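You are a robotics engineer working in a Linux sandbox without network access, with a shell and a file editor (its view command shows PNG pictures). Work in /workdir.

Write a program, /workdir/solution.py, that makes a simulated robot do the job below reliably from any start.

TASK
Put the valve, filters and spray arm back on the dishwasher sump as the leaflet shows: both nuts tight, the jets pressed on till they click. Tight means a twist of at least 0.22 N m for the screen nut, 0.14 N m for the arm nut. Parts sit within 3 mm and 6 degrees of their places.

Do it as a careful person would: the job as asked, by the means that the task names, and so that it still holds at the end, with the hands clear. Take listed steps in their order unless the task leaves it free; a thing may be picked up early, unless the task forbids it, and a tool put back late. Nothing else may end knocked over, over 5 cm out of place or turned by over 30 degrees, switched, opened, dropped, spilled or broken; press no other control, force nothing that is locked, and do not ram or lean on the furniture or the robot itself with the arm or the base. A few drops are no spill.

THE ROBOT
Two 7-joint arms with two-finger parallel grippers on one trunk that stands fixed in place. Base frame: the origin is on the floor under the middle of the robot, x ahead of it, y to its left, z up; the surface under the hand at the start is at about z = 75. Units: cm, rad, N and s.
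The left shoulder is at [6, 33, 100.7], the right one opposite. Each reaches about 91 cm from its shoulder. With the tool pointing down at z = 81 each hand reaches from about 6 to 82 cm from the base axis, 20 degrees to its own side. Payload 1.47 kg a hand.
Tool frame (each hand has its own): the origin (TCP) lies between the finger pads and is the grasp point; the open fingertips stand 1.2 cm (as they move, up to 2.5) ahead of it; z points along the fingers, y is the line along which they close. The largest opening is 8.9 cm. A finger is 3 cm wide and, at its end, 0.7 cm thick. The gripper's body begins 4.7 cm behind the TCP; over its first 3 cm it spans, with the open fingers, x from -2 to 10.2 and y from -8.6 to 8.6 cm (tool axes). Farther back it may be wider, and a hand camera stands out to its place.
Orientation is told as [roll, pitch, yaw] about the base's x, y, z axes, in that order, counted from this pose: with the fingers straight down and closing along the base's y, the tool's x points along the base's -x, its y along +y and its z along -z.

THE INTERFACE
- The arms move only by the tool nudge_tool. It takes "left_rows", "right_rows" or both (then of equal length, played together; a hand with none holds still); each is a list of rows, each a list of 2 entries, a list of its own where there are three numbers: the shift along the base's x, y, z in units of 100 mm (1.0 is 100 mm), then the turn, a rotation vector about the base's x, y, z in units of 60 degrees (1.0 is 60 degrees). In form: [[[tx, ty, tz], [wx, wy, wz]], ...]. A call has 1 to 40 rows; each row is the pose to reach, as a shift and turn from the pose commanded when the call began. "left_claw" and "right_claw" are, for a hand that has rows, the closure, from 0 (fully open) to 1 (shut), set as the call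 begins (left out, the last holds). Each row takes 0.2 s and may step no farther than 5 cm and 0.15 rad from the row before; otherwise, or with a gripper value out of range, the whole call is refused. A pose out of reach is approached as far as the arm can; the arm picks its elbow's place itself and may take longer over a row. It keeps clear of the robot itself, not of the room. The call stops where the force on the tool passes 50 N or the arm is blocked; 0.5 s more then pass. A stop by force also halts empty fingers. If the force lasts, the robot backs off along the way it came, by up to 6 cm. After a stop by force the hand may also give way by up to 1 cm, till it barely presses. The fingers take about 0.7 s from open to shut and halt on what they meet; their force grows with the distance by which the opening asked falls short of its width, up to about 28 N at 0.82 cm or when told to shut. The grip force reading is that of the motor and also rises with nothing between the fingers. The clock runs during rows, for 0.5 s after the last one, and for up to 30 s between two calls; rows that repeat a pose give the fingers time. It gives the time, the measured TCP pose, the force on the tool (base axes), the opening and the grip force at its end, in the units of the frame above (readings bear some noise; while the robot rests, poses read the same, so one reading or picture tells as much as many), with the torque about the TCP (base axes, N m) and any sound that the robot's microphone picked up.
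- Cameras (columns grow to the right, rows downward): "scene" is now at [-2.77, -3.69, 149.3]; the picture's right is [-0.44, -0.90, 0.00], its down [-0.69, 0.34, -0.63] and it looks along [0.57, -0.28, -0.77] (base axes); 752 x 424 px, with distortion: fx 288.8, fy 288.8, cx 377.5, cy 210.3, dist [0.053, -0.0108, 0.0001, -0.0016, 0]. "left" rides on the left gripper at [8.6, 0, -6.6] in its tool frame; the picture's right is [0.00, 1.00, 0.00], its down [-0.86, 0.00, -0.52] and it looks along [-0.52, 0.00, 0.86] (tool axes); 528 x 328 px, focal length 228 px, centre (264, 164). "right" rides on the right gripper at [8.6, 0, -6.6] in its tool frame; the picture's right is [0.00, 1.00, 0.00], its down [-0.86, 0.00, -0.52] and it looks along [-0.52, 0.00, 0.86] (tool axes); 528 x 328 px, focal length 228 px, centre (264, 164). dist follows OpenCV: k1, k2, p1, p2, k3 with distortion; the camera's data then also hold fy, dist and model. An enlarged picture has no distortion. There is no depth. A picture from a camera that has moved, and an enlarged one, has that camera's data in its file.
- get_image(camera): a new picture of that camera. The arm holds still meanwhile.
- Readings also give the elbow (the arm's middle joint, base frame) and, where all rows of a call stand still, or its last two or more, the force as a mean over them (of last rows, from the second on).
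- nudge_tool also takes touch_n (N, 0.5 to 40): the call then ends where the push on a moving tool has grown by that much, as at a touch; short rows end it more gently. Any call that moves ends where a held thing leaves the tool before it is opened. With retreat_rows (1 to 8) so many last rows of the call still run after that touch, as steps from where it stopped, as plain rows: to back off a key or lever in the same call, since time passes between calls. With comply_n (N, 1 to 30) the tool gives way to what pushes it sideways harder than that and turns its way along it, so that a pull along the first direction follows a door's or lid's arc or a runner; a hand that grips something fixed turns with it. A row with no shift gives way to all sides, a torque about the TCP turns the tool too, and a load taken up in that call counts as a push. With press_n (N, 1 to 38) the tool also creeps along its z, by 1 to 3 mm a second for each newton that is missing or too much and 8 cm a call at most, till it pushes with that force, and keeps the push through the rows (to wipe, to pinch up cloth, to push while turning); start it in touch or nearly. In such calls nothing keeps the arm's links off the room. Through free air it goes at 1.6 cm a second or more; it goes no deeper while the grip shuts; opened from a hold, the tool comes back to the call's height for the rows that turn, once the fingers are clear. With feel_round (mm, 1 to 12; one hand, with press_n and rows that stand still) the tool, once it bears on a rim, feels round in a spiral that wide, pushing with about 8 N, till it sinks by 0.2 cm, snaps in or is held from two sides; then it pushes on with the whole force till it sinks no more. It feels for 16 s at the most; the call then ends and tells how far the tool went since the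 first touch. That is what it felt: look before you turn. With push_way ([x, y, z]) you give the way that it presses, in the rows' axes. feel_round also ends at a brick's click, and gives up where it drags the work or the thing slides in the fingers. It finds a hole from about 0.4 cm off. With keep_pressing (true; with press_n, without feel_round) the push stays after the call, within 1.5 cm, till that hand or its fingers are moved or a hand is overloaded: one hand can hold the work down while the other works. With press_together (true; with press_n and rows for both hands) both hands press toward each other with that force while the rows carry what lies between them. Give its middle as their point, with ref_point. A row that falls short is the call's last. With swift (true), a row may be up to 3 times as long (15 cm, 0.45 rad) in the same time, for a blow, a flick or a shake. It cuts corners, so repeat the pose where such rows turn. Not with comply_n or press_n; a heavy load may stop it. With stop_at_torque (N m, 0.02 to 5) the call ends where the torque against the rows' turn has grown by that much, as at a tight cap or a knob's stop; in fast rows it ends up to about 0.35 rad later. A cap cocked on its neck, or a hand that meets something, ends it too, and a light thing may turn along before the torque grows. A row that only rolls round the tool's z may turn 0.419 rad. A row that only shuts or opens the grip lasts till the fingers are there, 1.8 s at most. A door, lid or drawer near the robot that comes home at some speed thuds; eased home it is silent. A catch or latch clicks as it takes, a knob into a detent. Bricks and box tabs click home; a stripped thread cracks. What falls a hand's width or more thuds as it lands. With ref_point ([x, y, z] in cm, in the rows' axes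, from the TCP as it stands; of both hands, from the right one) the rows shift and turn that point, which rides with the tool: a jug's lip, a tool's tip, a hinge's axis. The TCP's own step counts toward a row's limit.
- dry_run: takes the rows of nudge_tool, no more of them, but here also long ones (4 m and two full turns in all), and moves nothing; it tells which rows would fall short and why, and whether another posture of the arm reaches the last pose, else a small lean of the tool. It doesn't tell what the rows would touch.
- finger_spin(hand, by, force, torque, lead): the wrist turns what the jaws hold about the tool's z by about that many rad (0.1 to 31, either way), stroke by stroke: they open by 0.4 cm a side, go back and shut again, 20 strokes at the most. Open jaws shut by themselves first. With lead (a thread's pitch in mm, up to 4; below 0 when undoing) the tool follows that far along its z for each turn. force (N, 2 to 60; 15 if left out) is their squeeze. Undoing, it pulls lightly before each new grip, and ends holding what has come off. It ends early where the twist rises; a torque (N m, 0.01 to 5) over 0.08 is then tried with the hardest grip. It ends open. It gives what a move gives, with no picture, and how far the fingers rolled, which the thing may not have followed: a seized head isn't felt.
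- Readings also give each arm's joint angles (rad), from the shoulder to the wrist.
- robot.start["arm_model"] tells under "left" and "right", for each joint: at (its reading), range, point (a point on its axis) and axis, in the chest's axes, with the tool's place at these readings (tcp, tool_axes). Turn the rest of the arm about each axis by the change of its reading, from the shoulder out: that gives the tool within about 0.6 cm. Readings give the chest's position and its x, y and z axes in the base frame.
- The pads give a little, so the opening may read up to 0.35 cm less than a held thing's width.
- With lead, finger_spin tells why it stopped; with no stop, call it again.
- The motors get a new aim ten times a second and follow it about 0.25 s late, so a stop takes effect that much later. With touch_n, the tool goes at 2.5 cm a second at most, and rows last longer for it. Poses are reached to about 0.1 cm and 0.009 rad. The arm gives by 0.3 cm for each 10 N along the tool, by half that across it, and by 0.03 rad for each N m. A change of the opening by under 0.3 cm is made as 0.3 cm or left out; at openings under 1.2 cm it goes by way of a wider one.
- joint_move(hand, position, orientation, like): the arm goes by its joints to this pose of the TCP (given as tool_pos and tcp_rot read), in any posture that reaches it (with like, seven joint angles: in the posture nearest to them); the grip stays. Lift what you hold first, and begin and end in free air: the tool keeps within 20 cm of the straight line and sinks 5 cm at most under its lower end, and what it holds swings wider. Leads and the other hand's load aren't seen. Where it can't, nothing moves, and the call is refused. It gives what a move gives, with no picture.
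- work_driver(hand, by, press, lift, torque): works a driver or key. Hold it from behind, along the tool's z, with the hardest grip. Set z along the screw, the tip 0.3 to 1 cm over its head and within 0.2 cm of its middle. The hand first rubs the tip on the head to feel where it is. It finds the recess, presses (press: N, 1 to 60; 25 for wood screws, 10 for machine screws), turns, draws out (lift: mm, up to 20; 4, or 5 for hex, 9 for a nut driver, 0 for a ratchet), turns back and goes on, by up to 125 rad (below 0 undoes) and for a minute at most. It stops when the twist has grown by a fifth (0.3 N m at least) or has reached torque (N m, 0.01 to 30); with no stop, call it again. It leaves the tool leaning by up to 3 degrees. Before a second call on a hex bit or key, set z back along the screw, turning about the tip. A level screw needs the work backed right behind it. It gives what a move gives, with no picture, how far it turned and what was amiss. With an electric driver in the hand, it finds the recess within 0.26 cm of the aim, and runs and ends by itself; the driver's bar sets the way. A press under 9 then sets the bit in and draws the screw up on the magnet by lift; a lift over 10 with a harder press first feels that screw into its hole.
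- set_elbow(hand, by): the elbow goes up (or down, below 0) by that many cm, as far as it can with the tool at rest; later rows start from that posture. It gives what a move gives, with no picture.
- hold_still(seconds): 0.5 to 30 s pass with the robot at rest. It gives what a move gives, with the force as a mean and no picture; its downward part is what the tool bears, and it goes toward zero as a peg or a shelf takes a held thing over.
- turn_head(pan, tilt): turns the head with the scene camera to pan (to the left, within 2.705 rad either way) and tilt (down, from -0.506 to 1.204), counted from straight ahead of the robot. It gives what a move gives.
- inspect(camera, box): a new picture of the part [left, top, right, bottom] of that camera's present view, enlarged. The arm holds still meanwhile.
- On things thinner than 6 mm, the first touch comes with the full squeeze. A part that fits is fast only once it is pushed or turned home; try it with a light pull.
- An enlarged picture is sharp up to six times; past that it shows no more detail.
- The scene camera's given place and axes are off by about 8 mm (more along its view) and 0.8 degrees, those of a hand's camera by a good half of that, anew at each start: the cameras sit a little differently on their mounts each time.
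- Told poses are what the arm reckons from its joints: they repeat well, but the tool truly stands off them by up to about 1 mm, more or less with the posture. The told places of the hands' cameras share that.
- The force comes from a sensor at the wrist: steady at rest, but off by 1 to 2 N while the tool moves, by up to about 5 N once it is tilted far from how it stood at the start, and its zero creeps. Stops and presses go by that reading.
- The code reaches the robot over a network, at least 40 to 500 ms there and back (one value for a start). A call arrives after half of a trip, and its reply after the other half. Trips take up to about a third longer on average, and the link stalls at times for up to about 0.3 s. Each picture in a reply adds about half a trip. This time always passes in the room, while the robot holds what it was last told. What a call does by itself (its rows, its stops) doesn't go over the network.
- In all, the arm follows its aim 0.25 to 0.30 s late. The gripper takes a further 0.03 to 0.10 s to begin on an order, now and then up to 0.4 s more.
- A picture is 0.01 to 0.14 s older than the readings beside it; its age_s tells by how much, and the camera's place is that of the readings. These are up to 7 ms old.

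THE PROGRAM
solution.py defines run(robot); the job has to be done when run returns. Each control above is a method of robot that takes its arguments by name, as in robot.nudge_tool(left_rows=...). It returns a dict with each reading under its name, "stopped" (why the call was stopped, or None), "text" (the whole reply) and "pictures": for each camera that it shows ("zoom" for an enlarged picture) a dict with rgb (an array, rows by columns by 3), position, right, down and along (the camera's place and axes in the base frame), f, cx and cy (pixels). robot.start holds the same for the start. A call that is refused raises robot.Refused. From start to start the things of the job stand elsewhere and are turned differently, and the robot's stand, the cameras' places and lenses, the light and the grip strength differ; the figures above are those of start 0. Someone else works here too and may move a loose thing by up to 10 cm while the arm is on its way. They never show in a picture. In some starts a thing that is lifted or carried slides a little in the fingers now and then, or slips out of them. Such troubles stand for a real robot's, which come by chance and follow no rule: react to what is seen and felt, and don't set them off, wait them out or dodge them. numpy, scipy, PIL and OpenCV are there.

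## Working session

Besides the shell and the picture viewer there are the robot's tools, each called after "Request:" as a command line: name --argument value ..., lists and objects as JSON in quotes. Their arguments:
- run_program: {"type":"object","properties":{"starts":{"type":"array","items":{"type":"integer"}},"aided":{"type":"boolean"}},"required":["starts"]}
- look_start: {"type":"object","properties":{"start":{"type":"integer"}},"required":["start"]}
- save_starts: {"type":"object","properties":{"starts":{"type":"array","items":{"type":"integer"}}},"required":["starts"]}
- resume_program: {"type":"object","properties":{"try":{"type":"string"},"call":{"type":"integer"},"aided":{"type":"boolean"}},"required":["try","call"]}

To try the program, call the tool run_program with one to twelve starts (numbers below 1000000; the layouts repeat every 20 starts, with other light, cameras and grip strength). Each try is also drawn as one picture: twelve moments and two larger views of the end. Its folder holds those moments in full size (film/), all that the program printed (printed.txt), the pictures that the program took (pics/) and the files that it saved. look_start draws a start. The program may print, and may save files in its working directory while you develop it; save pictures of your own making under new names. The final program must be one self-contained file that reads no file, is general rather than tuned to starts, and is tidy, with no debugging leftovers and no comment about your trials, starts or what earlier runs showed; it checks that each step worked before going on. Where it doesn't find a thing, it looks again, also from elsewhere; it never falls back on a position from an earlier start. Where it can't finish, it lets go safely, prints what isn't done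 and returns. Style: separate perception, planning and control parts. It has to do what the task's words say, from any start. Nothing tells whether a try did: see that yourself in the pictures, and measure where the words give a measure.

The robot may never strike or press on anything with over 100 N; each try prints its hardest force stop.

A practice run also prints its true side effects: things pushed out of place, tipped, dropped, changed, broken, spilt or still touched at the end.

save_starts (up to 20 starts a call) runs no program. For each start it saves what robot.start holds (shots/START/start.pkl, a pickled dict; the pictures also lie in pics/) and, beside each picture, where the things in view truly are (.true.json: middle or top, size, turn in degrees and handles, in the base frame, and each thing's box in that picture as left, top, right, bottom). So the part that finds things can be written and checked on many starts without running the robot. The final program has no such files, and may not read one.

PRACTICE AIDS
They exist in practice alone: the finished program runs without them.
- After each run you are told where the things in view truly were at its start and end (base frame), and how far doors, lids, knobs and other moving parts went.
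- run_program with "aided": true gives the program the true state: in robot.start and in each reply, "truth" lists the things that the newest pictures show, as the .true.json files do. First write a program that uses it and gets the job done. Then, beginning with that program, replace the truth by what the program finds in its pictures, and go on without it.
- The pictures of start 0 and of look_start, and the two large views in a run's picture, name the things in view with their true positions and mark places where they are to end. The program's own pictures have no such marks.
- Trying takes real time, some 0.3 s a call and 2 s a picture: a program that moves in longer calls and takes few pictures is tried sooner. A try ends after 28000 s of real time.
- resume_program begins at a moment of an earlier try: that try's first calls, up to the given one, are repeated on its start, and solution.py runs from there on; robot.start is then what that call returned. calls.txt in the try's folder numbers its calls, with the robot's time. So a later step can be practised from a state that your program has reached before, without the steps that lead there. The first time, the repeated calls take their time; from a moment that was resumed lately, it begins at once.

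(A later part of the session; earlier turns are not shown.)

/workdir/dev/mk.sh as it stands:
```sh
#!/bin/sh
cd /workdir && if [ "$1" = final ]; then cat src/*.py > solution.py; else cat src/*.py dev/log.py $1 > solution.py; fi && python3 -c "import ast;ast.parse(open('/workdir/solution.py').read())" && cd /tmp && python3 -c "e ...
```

```bash
cd /workdir && cat src/50_job.py
```

```text
# ======================================================================================
# The job
# ======================================================================================

@dataclass(frozen=True)
class Step:
    """A part, the thing that guides it, and the spot on that thing where it goes.

    mouth and seat are heights over the table: of the guide's top, and of the part's underside when it is home.
    The part goes in with at most the push (N) and is let go `early` cm above its seat; a nut then gets the twist (N m).
    """
    name: str
    shape: Shape
    guide: Shape
    spot: tuple
    mouth: float
    seat: float
    early: float = 0.0
    push: float = 7.0
    twist: float = 0.0


POST = (0.0, 0.0)
STEPS = [Step("valve", VALVE, SUMP, VALVE_HOLE, DECK, 3.6, early=1.55),
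         Step("screen", SCREEN, SUMP, POST, POST_TOP, DECK, early=1.0, push=3.0),
         Step("screen nut", SCREEN_NUT, SUMP, POST, POST_TOP, 6.47, early=0.6, twist=0.3),
         Step("fine filter", FINE_FILTER, SCREEN, WELL, 6.45, 1.65, early=1.1),
         Step("coarse filter", COARSE_FILTER, FINE_FILTER, POST, 7.25, 2.25, early=0.2),
         Step("lower ring", RING, SUMP, POST, POST_TOP, 8.27, early=0.1, push=4.0),
         Step("spray arm", SPRAY_ARM, SUMP, POST, POST_TOP, 9.07, early=0.05),
         Step("upper ring", RING, SUMP, POST, POST_TOP, 10.7, early=0.1, push=4.0),
         Step("arm nut", ARM_NUT, SUMP, POST, POST_TOP, 11.7, early=0.6, twist=0.19),
         Step("first jet", JET, SPRAY_ARM, (-PEG, 0.0), 11.37, 10.7, push=18.0),
         Step("second jet", JET, SPRAY_ARM, (PEG, 0.0), 11.37, 10.7, push=18.0)]
SEARCH_ORDER = [SCREEN, SPRAY_ARM, COARSE_FILTER, SCREEN_NUT, FINE_FILTER, RING, RING, VALVE, JET, JET, ARM_NUT]


def vantages(*rows):
    return [tool_pose(position, yaw * DEG, lean * DEG) for position, yaw, lean in rows]


SURVEYS = [vantages(((56, -32, 116), 270, 0), ((38, -44, 110), 180, 15), ((38, -18, 110), 180, 15),
                    ((58, -32, 110), 180, 20), ((78, -28, 106), 180, 35)),
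           vantages(((76, -12, 104), 180, 30), ((54, -12, 106), 180, 15), ((30, -26, 106), 180, 15),
                    ((32, -56, 108), 180, 15), ((50, -40, 108), 180, 10), ((72, -38, 108), 180, 25))]
AROUND_SUMP = vantages(((-2, 0, 22), 180, 25), ((-2, 0, 21), 290, 0), ((-2, 0, 29), 180, 0),
                       ((-2, 0, 21), 70, 0), ((-2, 0, 18), 180, 0))
OVER_SUMP = tool_pose((0, 0, 21), np.pi, 10 * DEG)
FREE_AIR = TABLE + 24
HOVER = 4.5
AIM_OFFSETS = [(0, 0), (0, 0), (0.17, 0), (-0.17, 0), (0, 0.17), (0, -0.17), (0.3, 0), (-0.3, 0)]
# A jet goes onto its peg a little askew, or it would knock the loose spray arm aside: (toward the hub, up) in cm.
JET_ENTRY = [(0.22, 0.2), (0.22, 0), (0.22, -0.2), (0.19, -0.4), (0.14, -0.6), (-0.1, -0.8)] + [(-0.12, -1.0)] * 3
TRIES = 8


class Setback(Exception):
    """Something didn't go as planned, and the step has to be tried again."""


class Job:
    """Takes the steps one by one and checks each. held is the part in the hand, grip its pose in the tool frame."""

    def __init__(self, robot):
        self.robot, self.hand, self.scene = robot, Hand(robot), Scene()
        self.planner = Planner(self.hand.arm, self.scene)
        self.held = self.grip = self.grasp = self.gauge = None
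        self.seated, self.last_places = {}, {}

    @property
    def sump(self):
        return self.scene.one(SUMP)

    # ---- moving ----

    def travel(self, goal, opening=None):
        hand = self.hand
        for _ in range(3):
            hand.aim = hand.pose
            corners = self.planner.route(hand.pose, goal, max(opening or 0, hand.opening), self.held, self.grip)
            arrived = hand.through(corners, opening=opening)
            self.check_hold()
            if arrived:
                return
            hand.rise_to(FREE_AIR)
            self.check_hold()
            hand.swing(shifted(goal, max(0.0, FREE_AIR - goal[2, 3]) * UP))
            self.check_hold()
        raise Setback("the hand didn't get there")

    def check_hold(self):
        """Keeps the scene up with the held part, and notes if it has left the fingers."""
        if self.held is not None:
            self.scene.move(self.held, self.hand.pose @ self.grip)
            if self.hand.opening < 0.5 * self.grasp.width:
                part, self.held = self.held, None
                self.lose(part)
                raise Setback(f"the {part.shape.name} slipped out of the fingers")

    def reach_around(self, grasp):
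        """Go down till the open fingers stand on both sides of a part."""
        hand = self.hand
        hand.settle(shifted(grasp.tool, (hand.pose[2, 3] - grasp.tool[2, 3]) * UP))
        if hand.sink(grasp.tool[2, 3]) > 0.3:
            raise Setback("something is in the way of the fingers")

    def close_on(self, grasp):
        self.hand.set_opening(0)
        if abs(self.hand.opening - grasp.width) > 0.35:
            raise Setback("the fingers didn't get hold")

    def centre_on(self, grasp):
        """Grip a nut that sits on the post with the tool's axis right on the post's, feeling from two sides; gives the TCP."""
        hand, tool = self.hand, grasp.tool
        for turn in -np.pi / 2, np.pi / 2:
            tool = turned(tool, UP * turn, tool[:3, 3])
            hand.through([shifted(tool, (hand.aim[2, 3] - tool[2, 3]) * UP)], opening=grasp.opening)
            self.reach_around(replace(grasp, tool=tool))
            self.close_on(grasp)
            hand.yield_sideways()
            tool = pose(hand.aim[:3, 3], tool[:3, :3])
            if turn < 0:
                hand.set_opening(grasp.opening)
        return np.r_[tool[:2, 3], grasp.tool[2, 3]]

    def release(self, grasp, rise=LOOK_HEIGHT):
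        self.held = None
        self.hand.set_opening(grasp.opening)
        self.hand.shift(rise * UP, step=1.0)

    def let_go(self):
        """Put back or leave whatever is between the fingers, and take the hand up."""
        if self.held is not None:
            self.set_down(self.grasp.tool)
        elif self.hand.shut:
            self.hand.set_opening(self.hand.opening + 1.2)
        self.hand.rise_to(FREE_AIR, step=1.5)

    # ---- looking ----

    def observe(self, thing, play, margin=1.0, **frame):
        """The thing as a close picture from here shows it, within that play of where it should be."""
        view = self.hand.look(apply(thing.pose, thing.shape.edges[:, :3]), margin)
        return recognise(thing, [view], play, self.scene.besides(thing), **frame)

    def survey(self, poses):
        views = []
        for goal in poses:
            if self.planner.reaches(goal):
                self.travel(goal, FULL_OPENING)
                views.append(self.hand.look())
        return views

    def prepare(self):
        """Find the leaflet and the sump, calibrate the camera on the sump, then find the parts."""
        park_left_arm(self.robot)
        self.hand.rise_to(SURVEYS[0][0][2, 3])
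        self.hand.swing(SURVEYS[0][0])
        views = []
        for poses in SURVEYS:
            views += self.survey(poses)
            for shape in LEAFLET, SUMP:
                if not self.scene.one(shape) and (found := search(shape, views, self.scene.things)):
                    self.scene.add(found)
            if self.sump:
                self.calibrate_camera(views)
                return self.take_stock(views)
        raise Setback("the sump isn't to be seen")

    def take_stock(self, views):
        """Strike off the loose parts that the views show to be gone, and look for all that are missing."""
        for part in self.scene.on_their_own():
            others = self.scene.besides(part)
            view = best_views(part, views, others)[0]
            if view.clear_share(part, others) > 0.7 and recognise(part, [view], [0.4, 0.4, 0, 0, 0, 0], others).quality < SEEN:
                self.scene.remove(part)
        for index, shape in enumerate(SEARCH_ORDER):
            if self.scene.count(shape) < SEARCH_ORDER[:index + 1].count(shape):
                if found := search(shape, views, self.scene.things):
                    self.scene.add(found)

    def follow_sump(self, views):
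        """See whether the sump still stands where it did; if not, find it again, with all that is on it."""
        sump, play = self.sump, [0.6, 0.6, 0, 0, 0, 0.04]
        if fit(sump, views[:1], play, self.scene.besides(sump)).quality < SEEN:
            found = search(SUMP, views, [thing for thing in self.scene.besides(sump) if thing not in self.scene.carriers])
            if found:
                self.scene.move(sump, level(*found.place[:2], sump.place[2], yaw_of(found.pose)))
        self.travel(sump.pose @ OVER_SUMP)
        found = fit(sump, [self.hand.look(apply(sump.pose, SUMP.edges[:, :3]))], play, self.scene.besides(sump))
        if found.quality > CLEAR and length(found.place - sump.place) + 10 * length(turn_between(sump.pose, found.pose)) > 0.2:
            self.scene.move(sump, found.pose)

    def recover(self):
        """After a setback: empty the hand, and look at everything anew."""
        self.let_go()
        if self.sump:
            views = self.survey(SURVEYS[0])
            self.follow_sump(views)
            self.take_stock(views)

    def calibrate_camera(self, earlier_views):
        views = []
        for goal in AROUND_SUMP:
            self.travel(self.sump.pose @ goal)
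            views.append(self.hand.look(apply(self.sump.pose, [(*WELL, DECK), (*POST, POST_TOP), (*VALVE_HOLE, DECK)]), 3))
        for play in [1.5, 1.5, 0.8, 0, 0, 0.05], [0.2, 0.2, 0.2, 0.01, 0.01, 0.01]:
            self.hand.correction, sump, misfit = calibrate([(view, fit(self.sump, [view], play)) for view in views])
            self.sump.pose = sump.pose
            for view in views + earlier_views:
                view.camera = view.told @ self.hand.correction

    def lose(self, part):
        self.last_places[part.shape] = part.place
        self.scene.remove(part)

    def locate(self, shape):
        """A loose part of that shape; if none is known, look for it: first where it last was, then everywhere."""
        if part := self.scene.loose(shape):
            return part
        rounds = [(poses, WORK_AREA) for poses in SURVEYS]
        if shape in self.last_places:
            x, y, _ = self.last_places[shape]
            rounds.insert(0, (self.planner.overlooks(x, y), (x - 16, x + 16, y - 16, y + 16)))
        for poses, area in rounds:
            if part := search(shape, self.survey(poses), self.scene.things + self.scene.decoys, area):
                self.scene.add(part)
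                return part
        raise Setback(f"no {shape.name} is to be seen")

    def measure_grip(self, view, at_rest=False):
        """Learn from the view how the part sits in the fingers; gives how far it has slid or swung.

        One picture tells the distance of a small part poorly. That is gauged while the part still rests where it was
        gripped, and later a slide is taken to be straight down or up unless the picture clearly says otherwise.
        """
        part, tool = self.held, self.hand.pose
        axes, pads = level(0, 0, 0, tool_angles(tool)[2])[:3, :3], apply(tool, (0, 0, fingertip(self.hand.opening) - 0.5))
        turn = part.shape.period / 2 if part.shape.period < 1 else 0.1 if at_rest else 0.03

        def refit(start, play=(0.4, 0.15, 0.4, 0, 0.04, turn)):
            return recognise(start, [view], play, self.scene.besides(part), axes=axes, pivot=pads)

        found = refit(part)
        for play in () if at_rest else ((0.3, 0, 1.5, 0, 0, turn), (0.2, 0, 0.3, 0, 0.6, 0)):
            rival = refit(part, play)
            if parting(rival, found) > 0.3 and (rival := refit(rival)).quality > found.quality + 0.02:
                found = rival
        if found.quality < SEEN:
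            raise Setback(f"the {part.shape.name} isn't to be made out between the fingers")
        if part.shape.radius < 4:
            sight = (found.middle - view.eye) / length(found.middle - view.eye)
            drift = apply(found.pose @ inverse(part.pose), pads) - pads
            if at_rest:
                self.gauge = -drift[2] / sight[2]
            upright = -(drift @ axes[:, 0]) / (sight @ axes[:, 0])
            found.pose = shifted(found.pose, sight * (upright if abs(upright - self.gauge) < 0.3 and not at_rest else self.gauge))
        slide = parting(found, part)
        self.grip = inverse(tool) @ found.pose
        self.scene.move(part, found.pose)
        return slide

    # ---- the stages of a step ----

    def choose_seat(self, step, part, tool, opening):
        """Where to let go of the part when the hand holds it as it would at that tool pose; or None."""
        grip = inverse(tool) @ part.pose
        x, y, _ = apply(self.scene.one(step.guide).pose, (*step.spot, 0))
        yaws = yaw_of(self.sump.pose) + (np.array([0, np.pi]) if step.shape.period == np.pi else ALL_ROUND)
        handy = 1.5 * np.pi if step.shape is JET else np.pi
        yaws = sorted(yaws, key=lambda yaw: abs(wrap(tool_angles(level(0, 0, 0, yaw) @ inverse(grip))[2] - handy)))
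        heights = TABLE + step.seat + step.early + np.array([0] if step.shape is JET else [0, 0.15, 0.3])
        seats = (level(x, y, height, yaw) for yaw in yaws for height in heights)
        return self.planner.placing(part, grip, opening, seats, step.mouth + HOVER - step.seat)

    def fetch(self, step):
        """Pick up the step's part in a grip that will let the hand put it in its place."""
        part = self.locate(step.shape)
        if part.shape in (SPRAY_ARM, JET) and not next(self.planner.grasps(part, leans=[0.0]), None):
            (self.drag_aside if part.shape is SPRAY_ARM else self.carry_aside)(part)
            part = self.locate(step.shape)
        for grasp in self.planner.grasps(part):
            if not part.shape.period:
                part.pose = level(*part.place, tool_angles(grasp.tool)[2])
            if self.choose_seat(step, part, grasp.tool, grasp.opening) is not None:
                return self.pick(part, grasp)
        self.lose(part)
        raise Setback(f"the hand has no room to grip the {step.shape.name}")

    def drag_aside(self, part):
        """Drag a long part over the table to where the fingers fit around its middle."""
        if plan := self.planner.making_room(part):
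            grasp, shift = plan
            self.pick(part, grasp)
            self.hand.shift(shift, step=0.4, touch_n=8.0)
            self.check_hold()
            self.release(grasp)

    def carry_aside(self, part):
        """Carry a small part to a place with room all round it."""
        spots = [shifted(part.pose, spot - part.place) for spot in self.planner.free_spots(part)[:12]]
        for grasp in self.planner.grasps(part):
            spot = self.planner.placing(part, inverse(grasp.tool) @ part.pose, grasp.opening, spots, LOOK_HEIGHT)
            if spot is not None:
                self.pick(part, grasp)
                return self.set_down(spot @ inverse(self.grip))

    def set_down(self, tool):
        """Lower the held part till it stands, with the tool near that pose, and let go."""
        self.travel(shifted(tool, 2 * UP))
        self.hand.sink(tool[2, 3] - 0.5, step=0.15, touch=3.0)
        self.check_hold()
        self.lose(self.held)
        self.release(self.grasp)

    def pick(self, part, grasp):
        """Grip the part, after a look at it from above and another with the fingers around it."""
        self.travel(shifted(grasp.tool, LOOK_HEIGHT * UP), grasp.opening)
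        found = self.observe(part, [1, 1, 0, 0, 0, min(part.shape.period / 2, 0.26)], margin=1.5)
        if found.quality > SEEN:
            change = found.pose @ inverse(part.pose) if part.shape.period > 1 else pose(found.place - part.place)
            grasp = replace(grasp, tool=change @ grasp.tool)
            self.scene.move(part, found.pose)
            self.reach_around(grasp)
            found = self.observe(part, [0.3, 0.3, 0, 0, 0, 0])
        if found.quality < SEEN:
            self.lose(part)
            raise Setback(f"the {part.shape.name} isn't where it was")
        self.close_on(grasp)
        self.held, self.grasp, self.grip = part, grasp, inverse(self.hand.pose) @ part.pose
        self.measure_grip(self.hand.look(apply(part.pose, part.shape.edges[:, :3]), 1.5), at_rest=True)

    def sight(self, step, seat):
        """Measure the held part and its guide in one picture. Gives the seat as seen there, and how far the part has slid."""
        part, guide = self.held, self.scene.one(step.guide)
        mouth = np.r_[seat[:2, 3], TABLE + step.mouth]
        view = self.hand.look(np.vstack([apply(part.pose, part.shape.edges[:, :3]), mouth, mouth + (2, 0, 0)]), 1.2)
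        slide = self.measure_grip(view)
        swing = 0.1 if guide.shape is SPRAY_ARM else 0
        seen = fit(guide, [view], [0.25, 0.25, 0, 0, 0, swing], self.scene.besides(guide), pivot=guide.place)
        if seen.quality < SEEN / 2:
            raise Setback(f"the {guide.shape.name} isn't where it was")
        if seen.quality > CLEAR:
            seat = level(*apply(seen.pose, (*step.spot, 0))[:2], seat[2, 3], yaw_of(seat))
        return seat, slide

    def hover(self, step, gap):
        """Hold the part level that far over the guide's mouth; gives the seat as seen from there."""
        for _ in range(3):
            seat = self.choose_seat(step, self.held, self.hand.pose, self.grasp.opening)
            if seat is None:
                break
            self.travel(level(*seat[:2, 3], TABLE + step.mouth + gap, yaw_of(seat)) @ inverse(self.grip))
            seat, slide = self.sight(step, seat)
            if slide < 0.3:
                return seat
        raise Setback(f"the {step.name} sits badly in the fingers")

    def put_in(self, step):
        """Lower the held part onto its post or into its hole, let go, and see that it is there."""
        hand, part = self.hand, self.held
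        seat, start = self.hover(step, HOVER), TABLE + step.mouth + 0.6
        for offset in AIM_OFFSETS:
            goal = shifted(seat, (*offset, 0)) @ inverse(self.grip)
            hand.settle(shifted(goal, (start - seat[2, 3]) * UP))
            entered = hand.insert(goal[2, 3], step.push)
            self.check_hold()
            if entered:
                self.release(self.grasp)
                height = TABLE + step.seat + (step.early if step.twist else 0)
                return self.confirm(step, part, level(*seat[:2, 3], height, yaw_of(part.pose)))
            hand.shift((hand.pose[2, 3] + 0.8 - hand.aim[2, 3]) * UP, step=0.3)
            self.check_hold()
            seat, slide = self.sight(step, seat)
            start = part.place[2]
            if slide > 0.3:
                seat, start = self.hover(step, HOVER), TABLE + step.mouth + 0.6
        raise Setback(f"the {step.name} doesn't go in")

    def confirm(self, step, part, expected):
        """See that the part sits as expected, and note it as seated."""
        self.scene.move(part, expected)
        found = self.observe(part, [0.1, 0.1, step.early + 0.6, 0, 0, min(part.shape.period / 2, 0.26)], pivot=part.place)
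        if found.quality < SEEN:
            self.lose(part)
            raise Setback(f"the {step.name} isn't on its seat")
        if found.place[2] - expected[2, 3] > 0.3:
            self.scene.move(part, found.pose)
            raise Setback(f"the {step.name} sits too high")
        self.scene.move(part, level(*expected[:3, 3], yaw_of(found.pose)))
        self.seated[step], self.scene.carriers[part] = part, self.scene.one(step.guide)

    def measure_turn(self, part, play):
        """Learn from a picture how a part on the post is turned against the sump; false if it doesn't show."""
        view = self.hand.look(apply(self.sump.pose, SUMP.edges[:, :3]))
        sump = fit(self.sump, [view], [0.2, 0.2, 0, 0, 0, 0.01], self.scene.besides(self.sump))
        found = fit(part, [view], [0.2, 0.2, 0, 0, 0, play], self.scene.besides(part), pivot=part.place)
        if min(found.quality, sump.quality) < SEEN:
            return False
        self.scene.move(part, level(*part.place, yaw_of(self.sump.pose) + yaw_of(found.pose) - yaw_of(sump.pose)))
        return True

    def turn_by(self, part, turn):
        start, shares = self.hand.aim, np.linspace(0, 1, 2 + int(abs(turn) / 0.06))[1:]
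        self.hand.through([turned(start, UP * share * turn, part.place) for share in shares])
        self.scene.move(part, turned(part.pose, UP * turn_between(start, self.hand.pose)[2], part.place))

    def turn_to(self, part, angle, tolerance):
        """Turn a part on the post till it lies at that angle to the sump."""
        def left():
            return wrap(yaw_of(self.sump.pose) + angle - yaw_of(part.pose))

        for _ in range(TRIES):
            self.travel(self.sump.pose @ OVER_SUMP)
            if not self.measure_turn(part, 0.2) and not self.measure_turn(part, part.shape.period / 2):
                raise Setback(f"the {part.shape.name} isn't to be seen on the post")
            if abs(left()) < tolerance:
                return
            plan = self.planner.turning(part, left())
            if plan is None:
                break
            grasp, turn = plan
            self.travel(shifted(grasp.tool, 3 * UP), grasp.opening)
            self.reach_around(grasp)
            self.close_on(grasp)
            if abs(turn) > 0.1:
                self.turn_by(part, turn)
            for _ in range(5 if abs(left()) < 0.1 else 0):
                if not self.measure_turn(part, 0.04) or abs(left()) < tolerance / 2:
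                    break
                self.turn_by(part, left())
            self.release(grasp, 3.0)
        raise Setback(f"the {part.shape.name} doesn't line up with the sump")

    def tighten(self, step):
        """Grip the nut squarely on the post and screw it down till the twist is reached."""
        hand, nut, hold = self.hand, self.seated[step], SPIN_HOLDS[step.shape]
        self.scene.move(nut, level(*nut.place[:2], TABLE + step.seat, yaw_of(nut.pose)))
        grasp = Grasp(pad_pose(hold, nut, np.pi, 0.0), hold.width, hold.width + 1.6)
        self.travel(shifted(grasp.tool, 4 * UP), grasp.opening)
        centre = self.centre_on(grasp)
        for _ in range(6):
            tight = hand.screw(2 * np.pi, step.twist)
            if tight or hand.opening < grasp.width:
                break
            hand.shift(centre - hand.aim[:3, 3])
        self.release(grasp)
        hand.rise_to(FREE_AIR)
        hand.swing(self.sump.pose @ OVER_SUMP)
        self.travel(shifted(grasp.tool, LOOK_HEIGHT * UP))
        found = self.observe(nut, [0.1, 0.1, 0.8, 0, 0, nut.shape.period / 2])
        self.scene.move(nut, level(*nut.place, yaw_of(found.pose)))
        if not tight or found.quality < SEEN or found.place[2] - nut.place[2] > 0.2:
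            raise Setback(f"the {step.name} isn't screwed home")

    def press_on(self, step):
        """Slip the held jet onto its peg and press till it snaps."""
        hand, jet, arm = self.hand, self.held, self.scene.one(SPRAY_ARM)
        for _ in range(4):
            seat = self.hover(step, 1.6)
            inward = (arm.place - seat[:3, 3]) * (1, 1, 0) / PEG
            on_peg = shifted(seat, (step.mouth - step.seat) * UP) @ inverse(self.grip)
            path = [shifted(on_peg, along * inward + up * UP) for along, up in JET_ENTRY]
            hand.settle(path[0])
            hand.follow(path[1:])
            self.check_hold()
            if on_peg[2, 3] - hand.pose[2, 3] > 0.78 and hand.press(step.push):
                hand.shift((hand.pose[2, 3] + 0.85 - hand.aim[2, 3]) * UP, step=0.2)
                self.release(self.grasp)
                return self.confirm(step, jet, seat)
            hand.shift((on_peg[2, 3] + 1.6 - hand.aim[2, 3]) * UP, step=0.3)
        raise Setback(f"the {step.name} doesn't snap on")

    def take(self, step):
        if step not in self.seated:
            if step.shape is JET:
                self.turn_to(self.scene.one(SPRAY_ARM), 0 if step.spot[0] < 0 else np.pi, 3 * DEG)
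            self.fetch(step)
            if step.shape is JET:
                self.press_on(step)
            else:
                self.put_in(step)
        part = self.seated[step]
        if step.shape is SCREEN:
            self.turn_to(part, 0, 0.35 * DEG)
        if step.shape is SPRAY_ARM:
            part.pose = level(*part.place, yaw_of(self.sump.pose) + wrap(yaw_of(part.pose) - yaw_of(self.sump.pose), np.pi))
        if step.twist:
            self.tighten(step)

    def finish(self):
        self.turn_to(self.scene.one(SPRAY_ARM), np.pi, 3 * DEG)

    def persist(self, name, action, *arguments):
        """Do the action, again after each setback; true once it has worked."""
        for attempt in range(TRIES):
            try:
                if attempt:
                    self.recover()
                action(*arguments)
                return True
            except (Setback, self.robot.Refused) as setback:
                print(f"{name}: {setback}")
        return False


def run(robot):
    job = Job(robot)
    tasks = [("survey", job.prepare), *((step.name, job.take, step) for step in STEPS), ("last check", job.finish)]
    while tasks and job.persist(*tasks[0]):
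        tasks.pop(0)
    job.persist("letting go", job.let_go)
    job.hand.rise_to(TABLE + 32)
    print("Not done: " + ", ".join(task[0] for task in tasks) if tasks else "Done.")
```

```bash
cd /workdir && cat dev/log.py; dev/mk.sh
```

```text
# ---------------- dev logging ----------------
import pickle, time, os, sys
np.set_printoptions(precision=2,suppress=True,linewidth=200)
_LOG=open('log.txt','w'); _TR=open('trace.txt','w'); _S=dict(n=0,t=0,truth={},hand=None,job=None)
def _log(*a): print(f"[{_S['t']:.0f}]",*a,file=_LOG,flush=True)
def overlay(v,things,others=(),gamma=.7):
    im=(255*(v.rgb/255)**gamma).astype(np.uint8).copy()
    for t in things:
        e=v.visible_edges(t,[o for o in list(others)+list(things) if o is not t])
        if not len(e): continue
        s=v.edge_support(e,t.pose[None],1.5)[0]
        for u,q in zip(v.project(apply(t.pose,e[:,:3])),s):
            cv2.circle(im,tuple(np.round(u*16).astype(int)),13,(0,255,255) if q>.4 else (255,0,255),-1,cv2.LINE_AA,4)
    return im
_fit=fit
def fit(thing,views,play,others=(),axes=None,pivot=None):
    f=_fit(thing,views,play,others,axes,pivot); f0=sys._getframe(1); who=f0.f_code.co_name
    if who=='recognise': who=f0.f_back.f_code.co_name.replace('refit','grip')
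    if who=='observe': who=f0.f_back.f_back.f_code.co_name
    if who=='grip' and len(np.nonzero(play)[0])<4 and play[1]==0: return f
    if who not in('search','calibrate_camera','<listcomp>'):
        _S['n']+=1; os.makedirs('ov',exist_ok=True); cv2.imwrite(f"ov/{_S['n']:03d}.jpg",overlay(views[0],[f],others)[...,::-1])
        _log(f"  fit{_S['n']:03d} {who} {thing.shape.name} q {f.quality:.2f} d {f.place-thing.place} at {f.place} yaw {yaw_of(f.pose)/DEG:.1f} tilt {tilt_of(f.pose)/DEG:.1f}")
    return f
_search=search
def search(shape,*a,**k):
    f=_search(shape,*a,**k); _log('  search',shape.name,None if f is None else f'{f.quality:.2f} {f.place} tilt {tilt_of(f.pose)/DEG:.0f}'); return f
_rd=Hand._read
def _read(self,reply,aim=None):
    ok=_rd(self,reply,aim); _S['t']=reply['time_s']
    if aim is not None: print(f"{_S['t']:.1f}",sys._getframe(2).f_code.co_name,int(ok),*np.r_[aim[:3,3],self.pose[:3,3]-aim[:3,3],turn_between(aim,self.pose)/DEG,self.force,self.opening].round(3),file=_TR,flush=True)
    extra=[l.replace('the force on the tool changed by as much as was asked','TOUCH').split('; the commanded')[0][:150] for l in reply['text'].split('\n') if not l.startswith(('left','right','chest','head','time_s','stops so far')) and l]
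    if extra or (aim is not None and not ok): _log('    ',sys._getframe(2).f_code.co_name,self.pose[:3,3],'F',self.force,'w',self.opening,extra)
    return ok
Hand._read=_read
def _wrap(cls,name):
    f=getattr(cls,name)
    def g(self,*a,**k):
        h=self if cls is Hand else self.hand
        if cls is not Hand and name!='close_on': _log(name,*[getattr(x,'name',None) or x.shape.name for x in a if isinstance(x,(Step,Thing,Shape))])
        try: r=f(self,*a,**k)
        except Setback as e:
            if name in('take','prepare','finish','recover'): _log('!! SETBACK',e)
            raise
        if name=='close_on' or cls is Hand and not(name=='sink' and abs(r)<.15): _log('    ',name,'->',r if not isinstance(r,float) else round(r,2),h.pose[:3,3],(tool_angles(h.pose)/DEG).round(),'F',h.force,'w',h.opening)
        return r
    setattr(cls,name,g)
for _n in 'prepare recover take finish pick close_on put_in press_on turn_to tighten set_down right_part drag_aside carry_aside'.split():
    if hasattr(Job,_n): _wrap(Job,_n)
for _n in 'sink press swing yield_sideways'.split(): _wrap(Hand,_n)
class _Spy:
    def __init__(s,r): s._r=r; s.start=r.start; s.Refused=r.Refused
    def __getattr__(s,n):
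        def g(**k):
            o=getattr(s._r,n)(**k); held=_S['job'].held if _S['job'] else None
            for t in o.get('truth') or []:
                c=np.array(t['centre']); known=_S['truth'].setdefault(t['name'],[])
                if not any(length(c-x)<.25 for x in known):
                    if known and _S['t']>60: _log('        truth',t['name'],c,t['yaw'],t['tilt'])
                    known.append(c)
            return o
        return g
_init=Job.__init__
def _i(self,robot): _init(self,robot); _S['job']=self
Job.__init__=_i
_run=run
def run(robot):
    try: _run(_Spy(robot))
    finally:
        _log('end'); os.system('true')
ok
```

Request:
run_program --starts '[7,13,14,15,16,17,18,19]' --aided true

```text
start 7: the program ran to its end; ended at 839 s after 326 calls; force stops 0; side effects: none; picture: runs/029_start7/film.png
truly, at the start (base frame, cm): check valve middle [41.8, -15.5, 76.3], turned 119.0 degrees; filter screen middle [85.8, -31.8, 75.9], turned 96.0 degrees; fine filter middle [40.7, -49.2, 77.8], turned 15.0 degrees; coarse filter middle [26.5, -39.9, 78.0], turned 107.0 degrees; thrust ring middle [33.9, -27.1, 75.4], turned 93.0 degrees; spray arm middle [61.1, -17.8, 76.1], turned -179.0 degrees; thrust ring middle [27.0, -15.8, 75.4], turned 160.0 degrees; screen nut middle [42.8, -35.6, 75.9], turned 22.0 degrees; arm nut middle [34.1, -16.2, 76.0], turned 85.0 degrees; spray jet middle [31.5, -21.4, 75.7], turned 36.0 degrees; spray jet middle [35.6, -42.8, 75.7], turned -76.0 degrees; dishwasher leaflet middle [73.9, -61.7, 88.3], turned -159.0 degrees; dishwasher sump middle [62.0, -32.2, 81.4], turned -180.0 degrees
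truly, at the end (base frame, cm): check valve middle [70.0, -26.7, 79.9], turned 126.0 degrees; filter screen middle [62.1, -29.9, 82.1], turned -180.0 degrees; fine filter middle [55.8, -30.0, 79.4], turned 15.0 degrees; coarse filter middle [55.8, -30.0, 80.2], turned 180.0 degrees; thrust ring middle [64.5, -30.0, 83.7], turned 87.0 degrees; spray arm middle [64.4, -29.9, 85.2], turned -1.0 degrees; thrust ring middle [64.5, -29.9, 86.1], turned -20.0 degrees; screen nut middle [64.5, -29.9, 82.4], turned 37.0 degrees; arm nut middle [64.5, -29.9, 87.7], turned 92.0 degrees; spray jet middle [77.2, -30.1, 86.5], turned -53.0 degrees; spray jet middle [51.6, -29.8, 86.5], turned 14.0 degrees; dishwasher sump middle [62.0, -32.1, 81.4], turned -180.0 degrees; dishwasher leaflet middle [73.9, -61.7, 88.3], turned -159.0 degrees
Done.

start 13: the program ran to its end; ended at 861 s after 338 calls; force stops 0; side effects: none; picture: runs/029_start13/film.png
truly, at the start (base frame, cm): check valve middle [32.9, -20.7, 76.3], turned 82.0 degrees; filter screen middle [90.8, -26.3, 75.9], turned -84.0 degrees; fine filter middle [49.8, -37.5, 77.8], turned 173.0 degrees; coarse filter middle [41.4, -17.0, 78.0], turned 37.0 degrees; thrust ring middle [49.1, -30.2, 75.4], turned -10.0 degrees; spray arm middle [66.5, -10.8, 76.1], turned 178.0 degrees; thrust ring middle [42.0, -9.0, 75.4], turned 117.0 degrees; screen nut middle [39.6, -26.1, 75.9], turned -150.0 degrees; arm nut middle [36.0, -47.3, 76.0], turned 46.0 degrees; spray jet middle [50.4, -21.0, 75.7], turned 97.0 degrees; spray jet middle [40.5, -36.0, 75.7], turned 73.0 degrees; dishwasher leaflet middle [70.7, -57.4, 88.3], turned 177.0 degrees; dishwasher sump middle [67.0, -27.2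, 81.4], turned -180.0 degrees
truly, at the end (base frame, cm): filter screen middle [67.1, -25.0, 82.1], turned -180.0 degrees; fine filter middle [60.9, -25.0, 79.4], turned 172.0 degrees; coarse filter middle [60.9, -25.0, 80.2], turned 0.0 degrees; thrust ring middle [69.6, -25.0, 83.7], turned 7.0 degrees; spray arm middle [69.4, -25.0, 85.2], turned 0.0 degrees; thrust ring middle [69.5, -25.0, 86.1], turned -64.0 degrees; screen nut middle [69.5, -25.0, 82.4], turned 176.0 degrees; arm nut middle [69.5, -25.0, 87.7], turned 51.0 degrees; spray jet middle [56.6, -25.0, 86.4], turned 51.0 degrees; spray jet middle [82.3, -24.9, 86.5], turned -17.0 degrees; dishwasher sump middle [67.0, -27.1, 81.4], turned -180.0 degrees; dishwasher leaflet middle [70.7, -57.4, 88.3], turned 177.0 degrees
Done.

start 14: the program ran to its end; ended at 902 s after 347 calls; force stops 0; side effects: none; picture: runs/029_start14/film.png
truly, at the start (base frame, cm): check valve middle [41.5, -26.4, 76.3], turned -139.0 degrees; filter screen middle [93.4, -30.8, 75.9], turned -86.0 degrees; fine filter middle [35.3, -56.2, 77.8], turned 20.0 degrees; coarse filter middle [38.8, -45.4, 78.0], turned -24.0 degrees; thrust ring middle [32.3, -31.7, 75.4], turned -119.0 degrees; spray arm middle [68.4, -22.0, 76.1], turned 177.0 degrees; thrust ring middle [40.9, -19.5, 75.4], turned 149.0 degrees; screen nut middle [44.1, -38.0, 75.9], turned 176.0 degrees; arm nut middle [48.8, -24.0, 76.0], turned 78.0 degrees; spray jet middle [38.0, -38.4, 75.7], turned 96.0 degrees; spray jet middle [38.3, -30.9, 75.7], turned 64.0 degrees; dishwasher leaflet middle [65.1, -59.6, 88.3], turned 179.0 degrees; dishwasher sump middle [67.0, -37.2, 81.4], turned -180.0 degrees
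truly, at the end (base frame, cm): check valve middle [75.0, -31.8, 79.9], turned -142.0 degrees; filter screen middle [67.1, -35.1, 82.1], turned 180.0 degrees; fine filter middle [60.9, -35.0, 79.4], turned -12.0 degrees; coarse filter middle [60.9, -35.0, 80.2], turned 1.0 degrees; thrust ring middle [69.5, -35.0, 83.7], turned -115.0 degrees; spray arm middle [69.5, -35.0, 85.2], turned 0.0 degrees; thrust ring middle [69.5, -35.0, 86.1], turned -33.0 degrees; screen nut middle [69.5, -35.0, 82.4], turned 176.0 degrees; arm nut middle [69.5, -35.0, 87.7], turned 79.0 degrees; spray jet middle [82.3, -35.1, 86.5], turned 5.0 degrees; spray jet middle [56.7, -35.0, 86.4], turned 154.0 degrees; dishwasher sump middle [67.0, -37.2, 81.4], turned 180.0 degrees; dishwasher leaflet middle [65.1, -59.6, 88.3], turned 179.0 degrees
Done.

start 15: the program ran to its end; ended at 960 s after 389 calls; force stops 0; side effects: none; picture: runs/029_start15/film.png
truly, at the start (base frame, cm): check valve middle [30.0, -43.9, 76.3], turned -52.0 degrees; filter screen middle [87.0, -35.8, 75.9], turned 105.0 degrees; fine filter middle [40.6, -49.0, 77.8], turned 172.0 degrees; coarse filter middle [36.2, -40.8, 78.0], turned 106.0 degrees; thrust ring middle [31.1, -29.5, 75.4], turned -92.0 degrees; spray arm middle [59.8, -21.0, 76.1], turned 179.0 degrees; thrust ring middle [26.7, -37.1, 75.4], turned -124.0 degrees; screen nut middle [33.8, -60.5, 75.9], turned 142.0 degrees; arm nut middle [36.9, -29.4, 76.0], turned 99.0 degrees; spray jet middle [35.0, -24.3, 75.7], turned 178.0 degrees; spray jet middle [45.5, -40.6, 75.7], turned -37.0 degrees; dishwasher sump middle [62.0, -37.2, 81.4], turned -180.0 degrees
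truly, at the end (base frame, cm): check valve middle [70.0, -31.9, 79.9], turned -57.0 degrees; filter screen middle [62.1, -35.0, 82.1], turned 180.0 degrees; fine filter middle [55.9, -35.0, 79.4], turned 170.0 degrees; coarse filter middle [55.9, -35.1, 80.2], turned -180.0 degrees; thrust ring middle [64.6, -35.0, 83.7], turned -93.0 degrees; spray arm middle [64.4, -35.0, 85.2], turned 1.0 degrees; thrust ring middle [64.5, -35.0, 86.1], turned -32.0 degrees; screen nut middle [64.5, -35.0, 82.4], turned 142.0 degrees; arm nut middle [64.5, -35.0, 87.7], turned 110.0 degrees; spray jet middle [51.6, -35.2, 86.5], turned -90.0 degrees; spray jet middle [77.3, -34.9, 86.5], turned -128.0 degrees; dishwasher sump middle [62.0, -37.2, 81.4], turned 180.0 degrees; dishwasher leaflet middle [69.5, -62.5, 88.3], turned 177.0 degrees
second jet: the second jet doesn't snap on
Done.

start 16: the program ran to its end; ended at 1098 s after 435 calls; force stops 0; side effects: none; picture: runs/029_start16/film.png
truly, at the start (base frame, cm): check valve middle [43.1, -11.0, 76.3], turned 99.0 degrees; filter screen middle [93.0, -30.5, 75.9], turned -66.0 degrees; fine filter middle [49.9, -33.2, 77.8], turned 166.0 degrees; coarse filter middle [53.1, -40.8, 78.0], turned 2.0 degrees; thrust ring middle [48.7, -11.4, 75.4], turned 127.0 degrees; spray arm middle [69.4, -11.3, 76.1], turned 178.0 degrees; thrust ring middle [30.1, -10.0, 75.4], turned -151.0 degrees; screen nut middle [44.8, -24.6, 75.9], turned 29.0 degrees; arm nut middle [36.5, -28.7, 76.0], turned -41.0 degrees; spray jet middle [28.6, -25.1, 75.7], turned -63.0 degrees; spray jet middle [38.1, -35.5, 75.7], turned 169.0 degrees; dishwasher leaflet middle [65.8, -58.3, 88.3], turned 175.0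 degrees; dishwasher sump middle [67.0, -27.2, 81.4], turned -180.0 degrees
truly, at the end (base frame, cm): check valve middle [75.1, -21.9, 79.9], turned 103.0 degrees; filter screen middle [67.0, -25.0, 82.1], turned -180.0 degrees; fine filter middle [60.8, -25.1, 79.4], turned 165.0 degrees; coarse filter middle [60.9, -25.1, 80.2], turned 0.0 degrees; thrust ring middle [69.6, -25.0, 83.7], turned 130.0 degrees; spray arm middle [69.5, -25.1, 85.2], turned -1.0 degrees; thrust ring middle [69.5, -25.0, 86.1], turned 29.0 degrees; screen nut middle [69.5, -25.0, 82.4], turned 66.0 degrees; arm nut middle [69.5, -25.0, 87.7], turned -42.0 degrees; spray jet middle [56.7, -24.9, 86.5], turned 17.0 degrees; spray jet middle [82.3, -25.3, 86.5], turned 74.0 degrees; dishwasher sump middle [67.0, -27.2, 81.4], turned 180.0 degrees; dishwasher leaflet middle [65.8, -58.3, 88.3], turned 175.0 degrees
spray arm: the spray arm isn't where it was
second jet: the second jet doesn't snap on
Done.

start 17: the program ran to its end; ended at 960 s after 360 calls; force stops 0; side effects: none; picture: runs/029_start17/film.png
truly, at the start (base frame, cm): check valve middle [34.1, -12.2, 76.3], turned -56.0 degrees; filter screen middle [91.7, -23.1, 75.9], turned 77.0 degrees; fine filter middle [59.6, -41.3, 77.8], turned -93.0 degrees; coarse filter middle [36.7, -19.7, 78.0], turned 32.0 degrees; thrust ring middle [46.4, -35.4, 75.4], turned -158.0 degrees; spray arm middle [65.6, -11.2, 76.1], turned 173.0 degrees; thrust ring middle [44.8, -15.1, 75.4], turned -74.0 degrees; screen nut middle [44.1, -49.9, 75.9], turned 131.0 degrees; arm nut middle [36.6, -40.7, 76.0], turned -121.0 degrees; spray jet middle [30.9, -7.4, 75.7], turned -62.0 degrees;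 spray jet middle [40.2, -10.1, 75.7], turned -75.0 degrees; dishwasher leaflet middle [70.9, -56.6, 88.3], turned -180.0 degrees; dishwasher sump middle [67.0, -27.2, 81.4], turned -180.0 degrees
truly, at the end (base frame, cm): check valve middle [75.0, -21.7, 79.9], turned -54.0 degrees; filter screen middle [67.0, -24.9, 82.1], turned 180.0 degrees; fine filter middle [60.9, -24.9, 79.4], turned -95.0 degrees; coarse filter middle [60.9, -24.9, 80.2], turned 0.0 degrees; thrust ring middle [69.5, -24.9, 83.7], turned -165.0 degrees; spray arm middle [69.4, -24.9, 85.2], turned 0.0 degrees; thrust ring middle [69.5, -25.0, 86.1], turned 106.0 degrees; arm nut middle [69.5, -24.9, 87.7], turned -114.0 degrees; spray jet middle [56.6, -24.8, 86.5], turned 27.0 degrees; spray jet middle [82.2, -25.0, 86.5], turned -166.0 degrees; dishwasher sump middle [67.0, -27.1, 81.4], turned -180.0 degrees; dishwasher leaflet middle [70.9, -56.6, 88.3], turned -180.0 degrees
Done.

start 18: the program ran to its end; ended at 928 s after 338 calls; force stops 0; side effects: none; picture: runs/029_start18/film.png
truly, at the start (base frame, cm): check valve middle [28.0, -19.9, 76.3], turned -82.0 degrees; filter screen middle [87.7, -31.2, 75.9], turned 97.0 degrees; fine filter middle [42.0, -56.9, 77.8], turned 78.0 degrees; coarse filter middle [29.4, -30.4, 78.0], turned 169.0 degrees; thrust ring middle [27.1, -14.2, 75.4], turned 45.0 degrees; spray arm middle [63.2, -15.9, 76.1], turned 5.0 degrees; thrust ring middle [28.4, -44.5, 75.4], turned -145.0 degrees; screen nut middle [40.6, -39.2, 75.9], turned 130.0 degrees; arm nut middle [36.4, -11.7, 76.0], turned 138.0 degrees; spray jet middle [40.1, -27.4, 75.7], turned -88.0 degrees; spray jet middle [42.1,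 -20.1, 75.7], turned 157.0 degrees; dishwasher sump middle [62.0, -32.2, 81.4], turned -180.0 degrees; dishwasher leaflet middle [72.4, -61.5, 88.3], turned 170.0 degrees
truly, at the end (base frame, cm): filter screen middle [62.0, -30.0, 82.1], turned 180.0 degrees; fine filter middle [55.9, -30.0, 79.4], turned 32.0 degrees; coarse filter middle [55.9, -30.1, 80.2], turned 179.0 degrees; spray arm middle [64.5, -30.0, 85.2], turned -180.0 degrees; thrust ring middle [64.5, -30.0, 86.1], turned 36.0 degrees; screen nut middle [64.5, -30.0, 82.4], turned 127.0 degrees; arm nut middle [64.5, -30.0, 87.7], turned 139.0 degrees; spray jet middle [51.7, -30.1, 86.4], turned -28.0 degrees; spray jet middle [77.3, -30.0, 86.4], turned 52.0 degrees; dishwasher sump middle [62.0, -32.2, 81.4], turned 180.0 degrees; dishwasher leaflet middle [72.4, -61.5, 88.3], turned 170.0 degrees
Done.

start 19: the program ran to its end; ended at 836 s after 322 calls; force stops 0; side effects: none; picture: runs/029_start19/film.png
truly, at the start (base frame, cm): check valve middle [25.7, -14.6, 76.3], turned 28.0 degrees; filter screen middle [87.7, -26.4, 75.9], turned -87.0 degrees; fine filter middle [33.6, -47.7, 77.8], turned -149.0 degrees; coarse filter middle [27.1, -36.5, 78.0], turned 40.0 degrees; thrust ring middle [42.3, -15.4, 75.4], turned 99.0 degrees; spray arm middle [63.7, -15.0, 76.1], turned 178.0 degrees; thrust ring middle [37.9, -22.9, 75.4], turned -124.0 degrees; screen nut middle [43.3, -39.3, 75.9], turned 6.0 degrees; arm nut middle [35.6, -35.9, 76.0], turned -168.0 degrees; spray jet middle [47.0, -21.4, 75.7], turned 21.0 degrees; spray jet middle [27.5, -20.8, 75.7], turned -179.0 degrees; dishwasher sump middle [62.0, -32.2, 81.4], turned -180.0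 degrees; dishwasher leaflet middle [69.7, -61.7, 88.3], turned -161.0 degrees
truly, at the end (base frame, cm): filter screen middle [62.0, -29.9, 82.1], turned 180.0 degrees; fine filter middle [55.8, -29.9, 79.4], turned -149.0 degrees; coarse filter middle [55.8, -29.9, 80.2], turned 0.0 degrees; thrust ring middle [64.5, -29.9, 86.1], turned -79.0 degrees; spray arm middle [64.5, -29.9, 85.2], turned 0.0 degrees; thrust ring middle [64.6, -29.9, 83.7], turned -124.0 degrees; screen nut middle [64.5, -29.9, 82.4], turned 7.0 degrees; arm nut middle [64.5, -29.9, 87.7], turned -161.0 degrees; spray jet middle [77.3, -29.9, 86.5], turned -70.0 degrees; spray jet middle [51.7, -30.0, 86.5], turned -89.0 degrees; dishwasher sump middle [62.0, -32.1, 81.4], turned -180.0 degrees; dishwasher leaflet middle [69.7, -61.7, 88.3], turned -161.0 degrees
Done.
```

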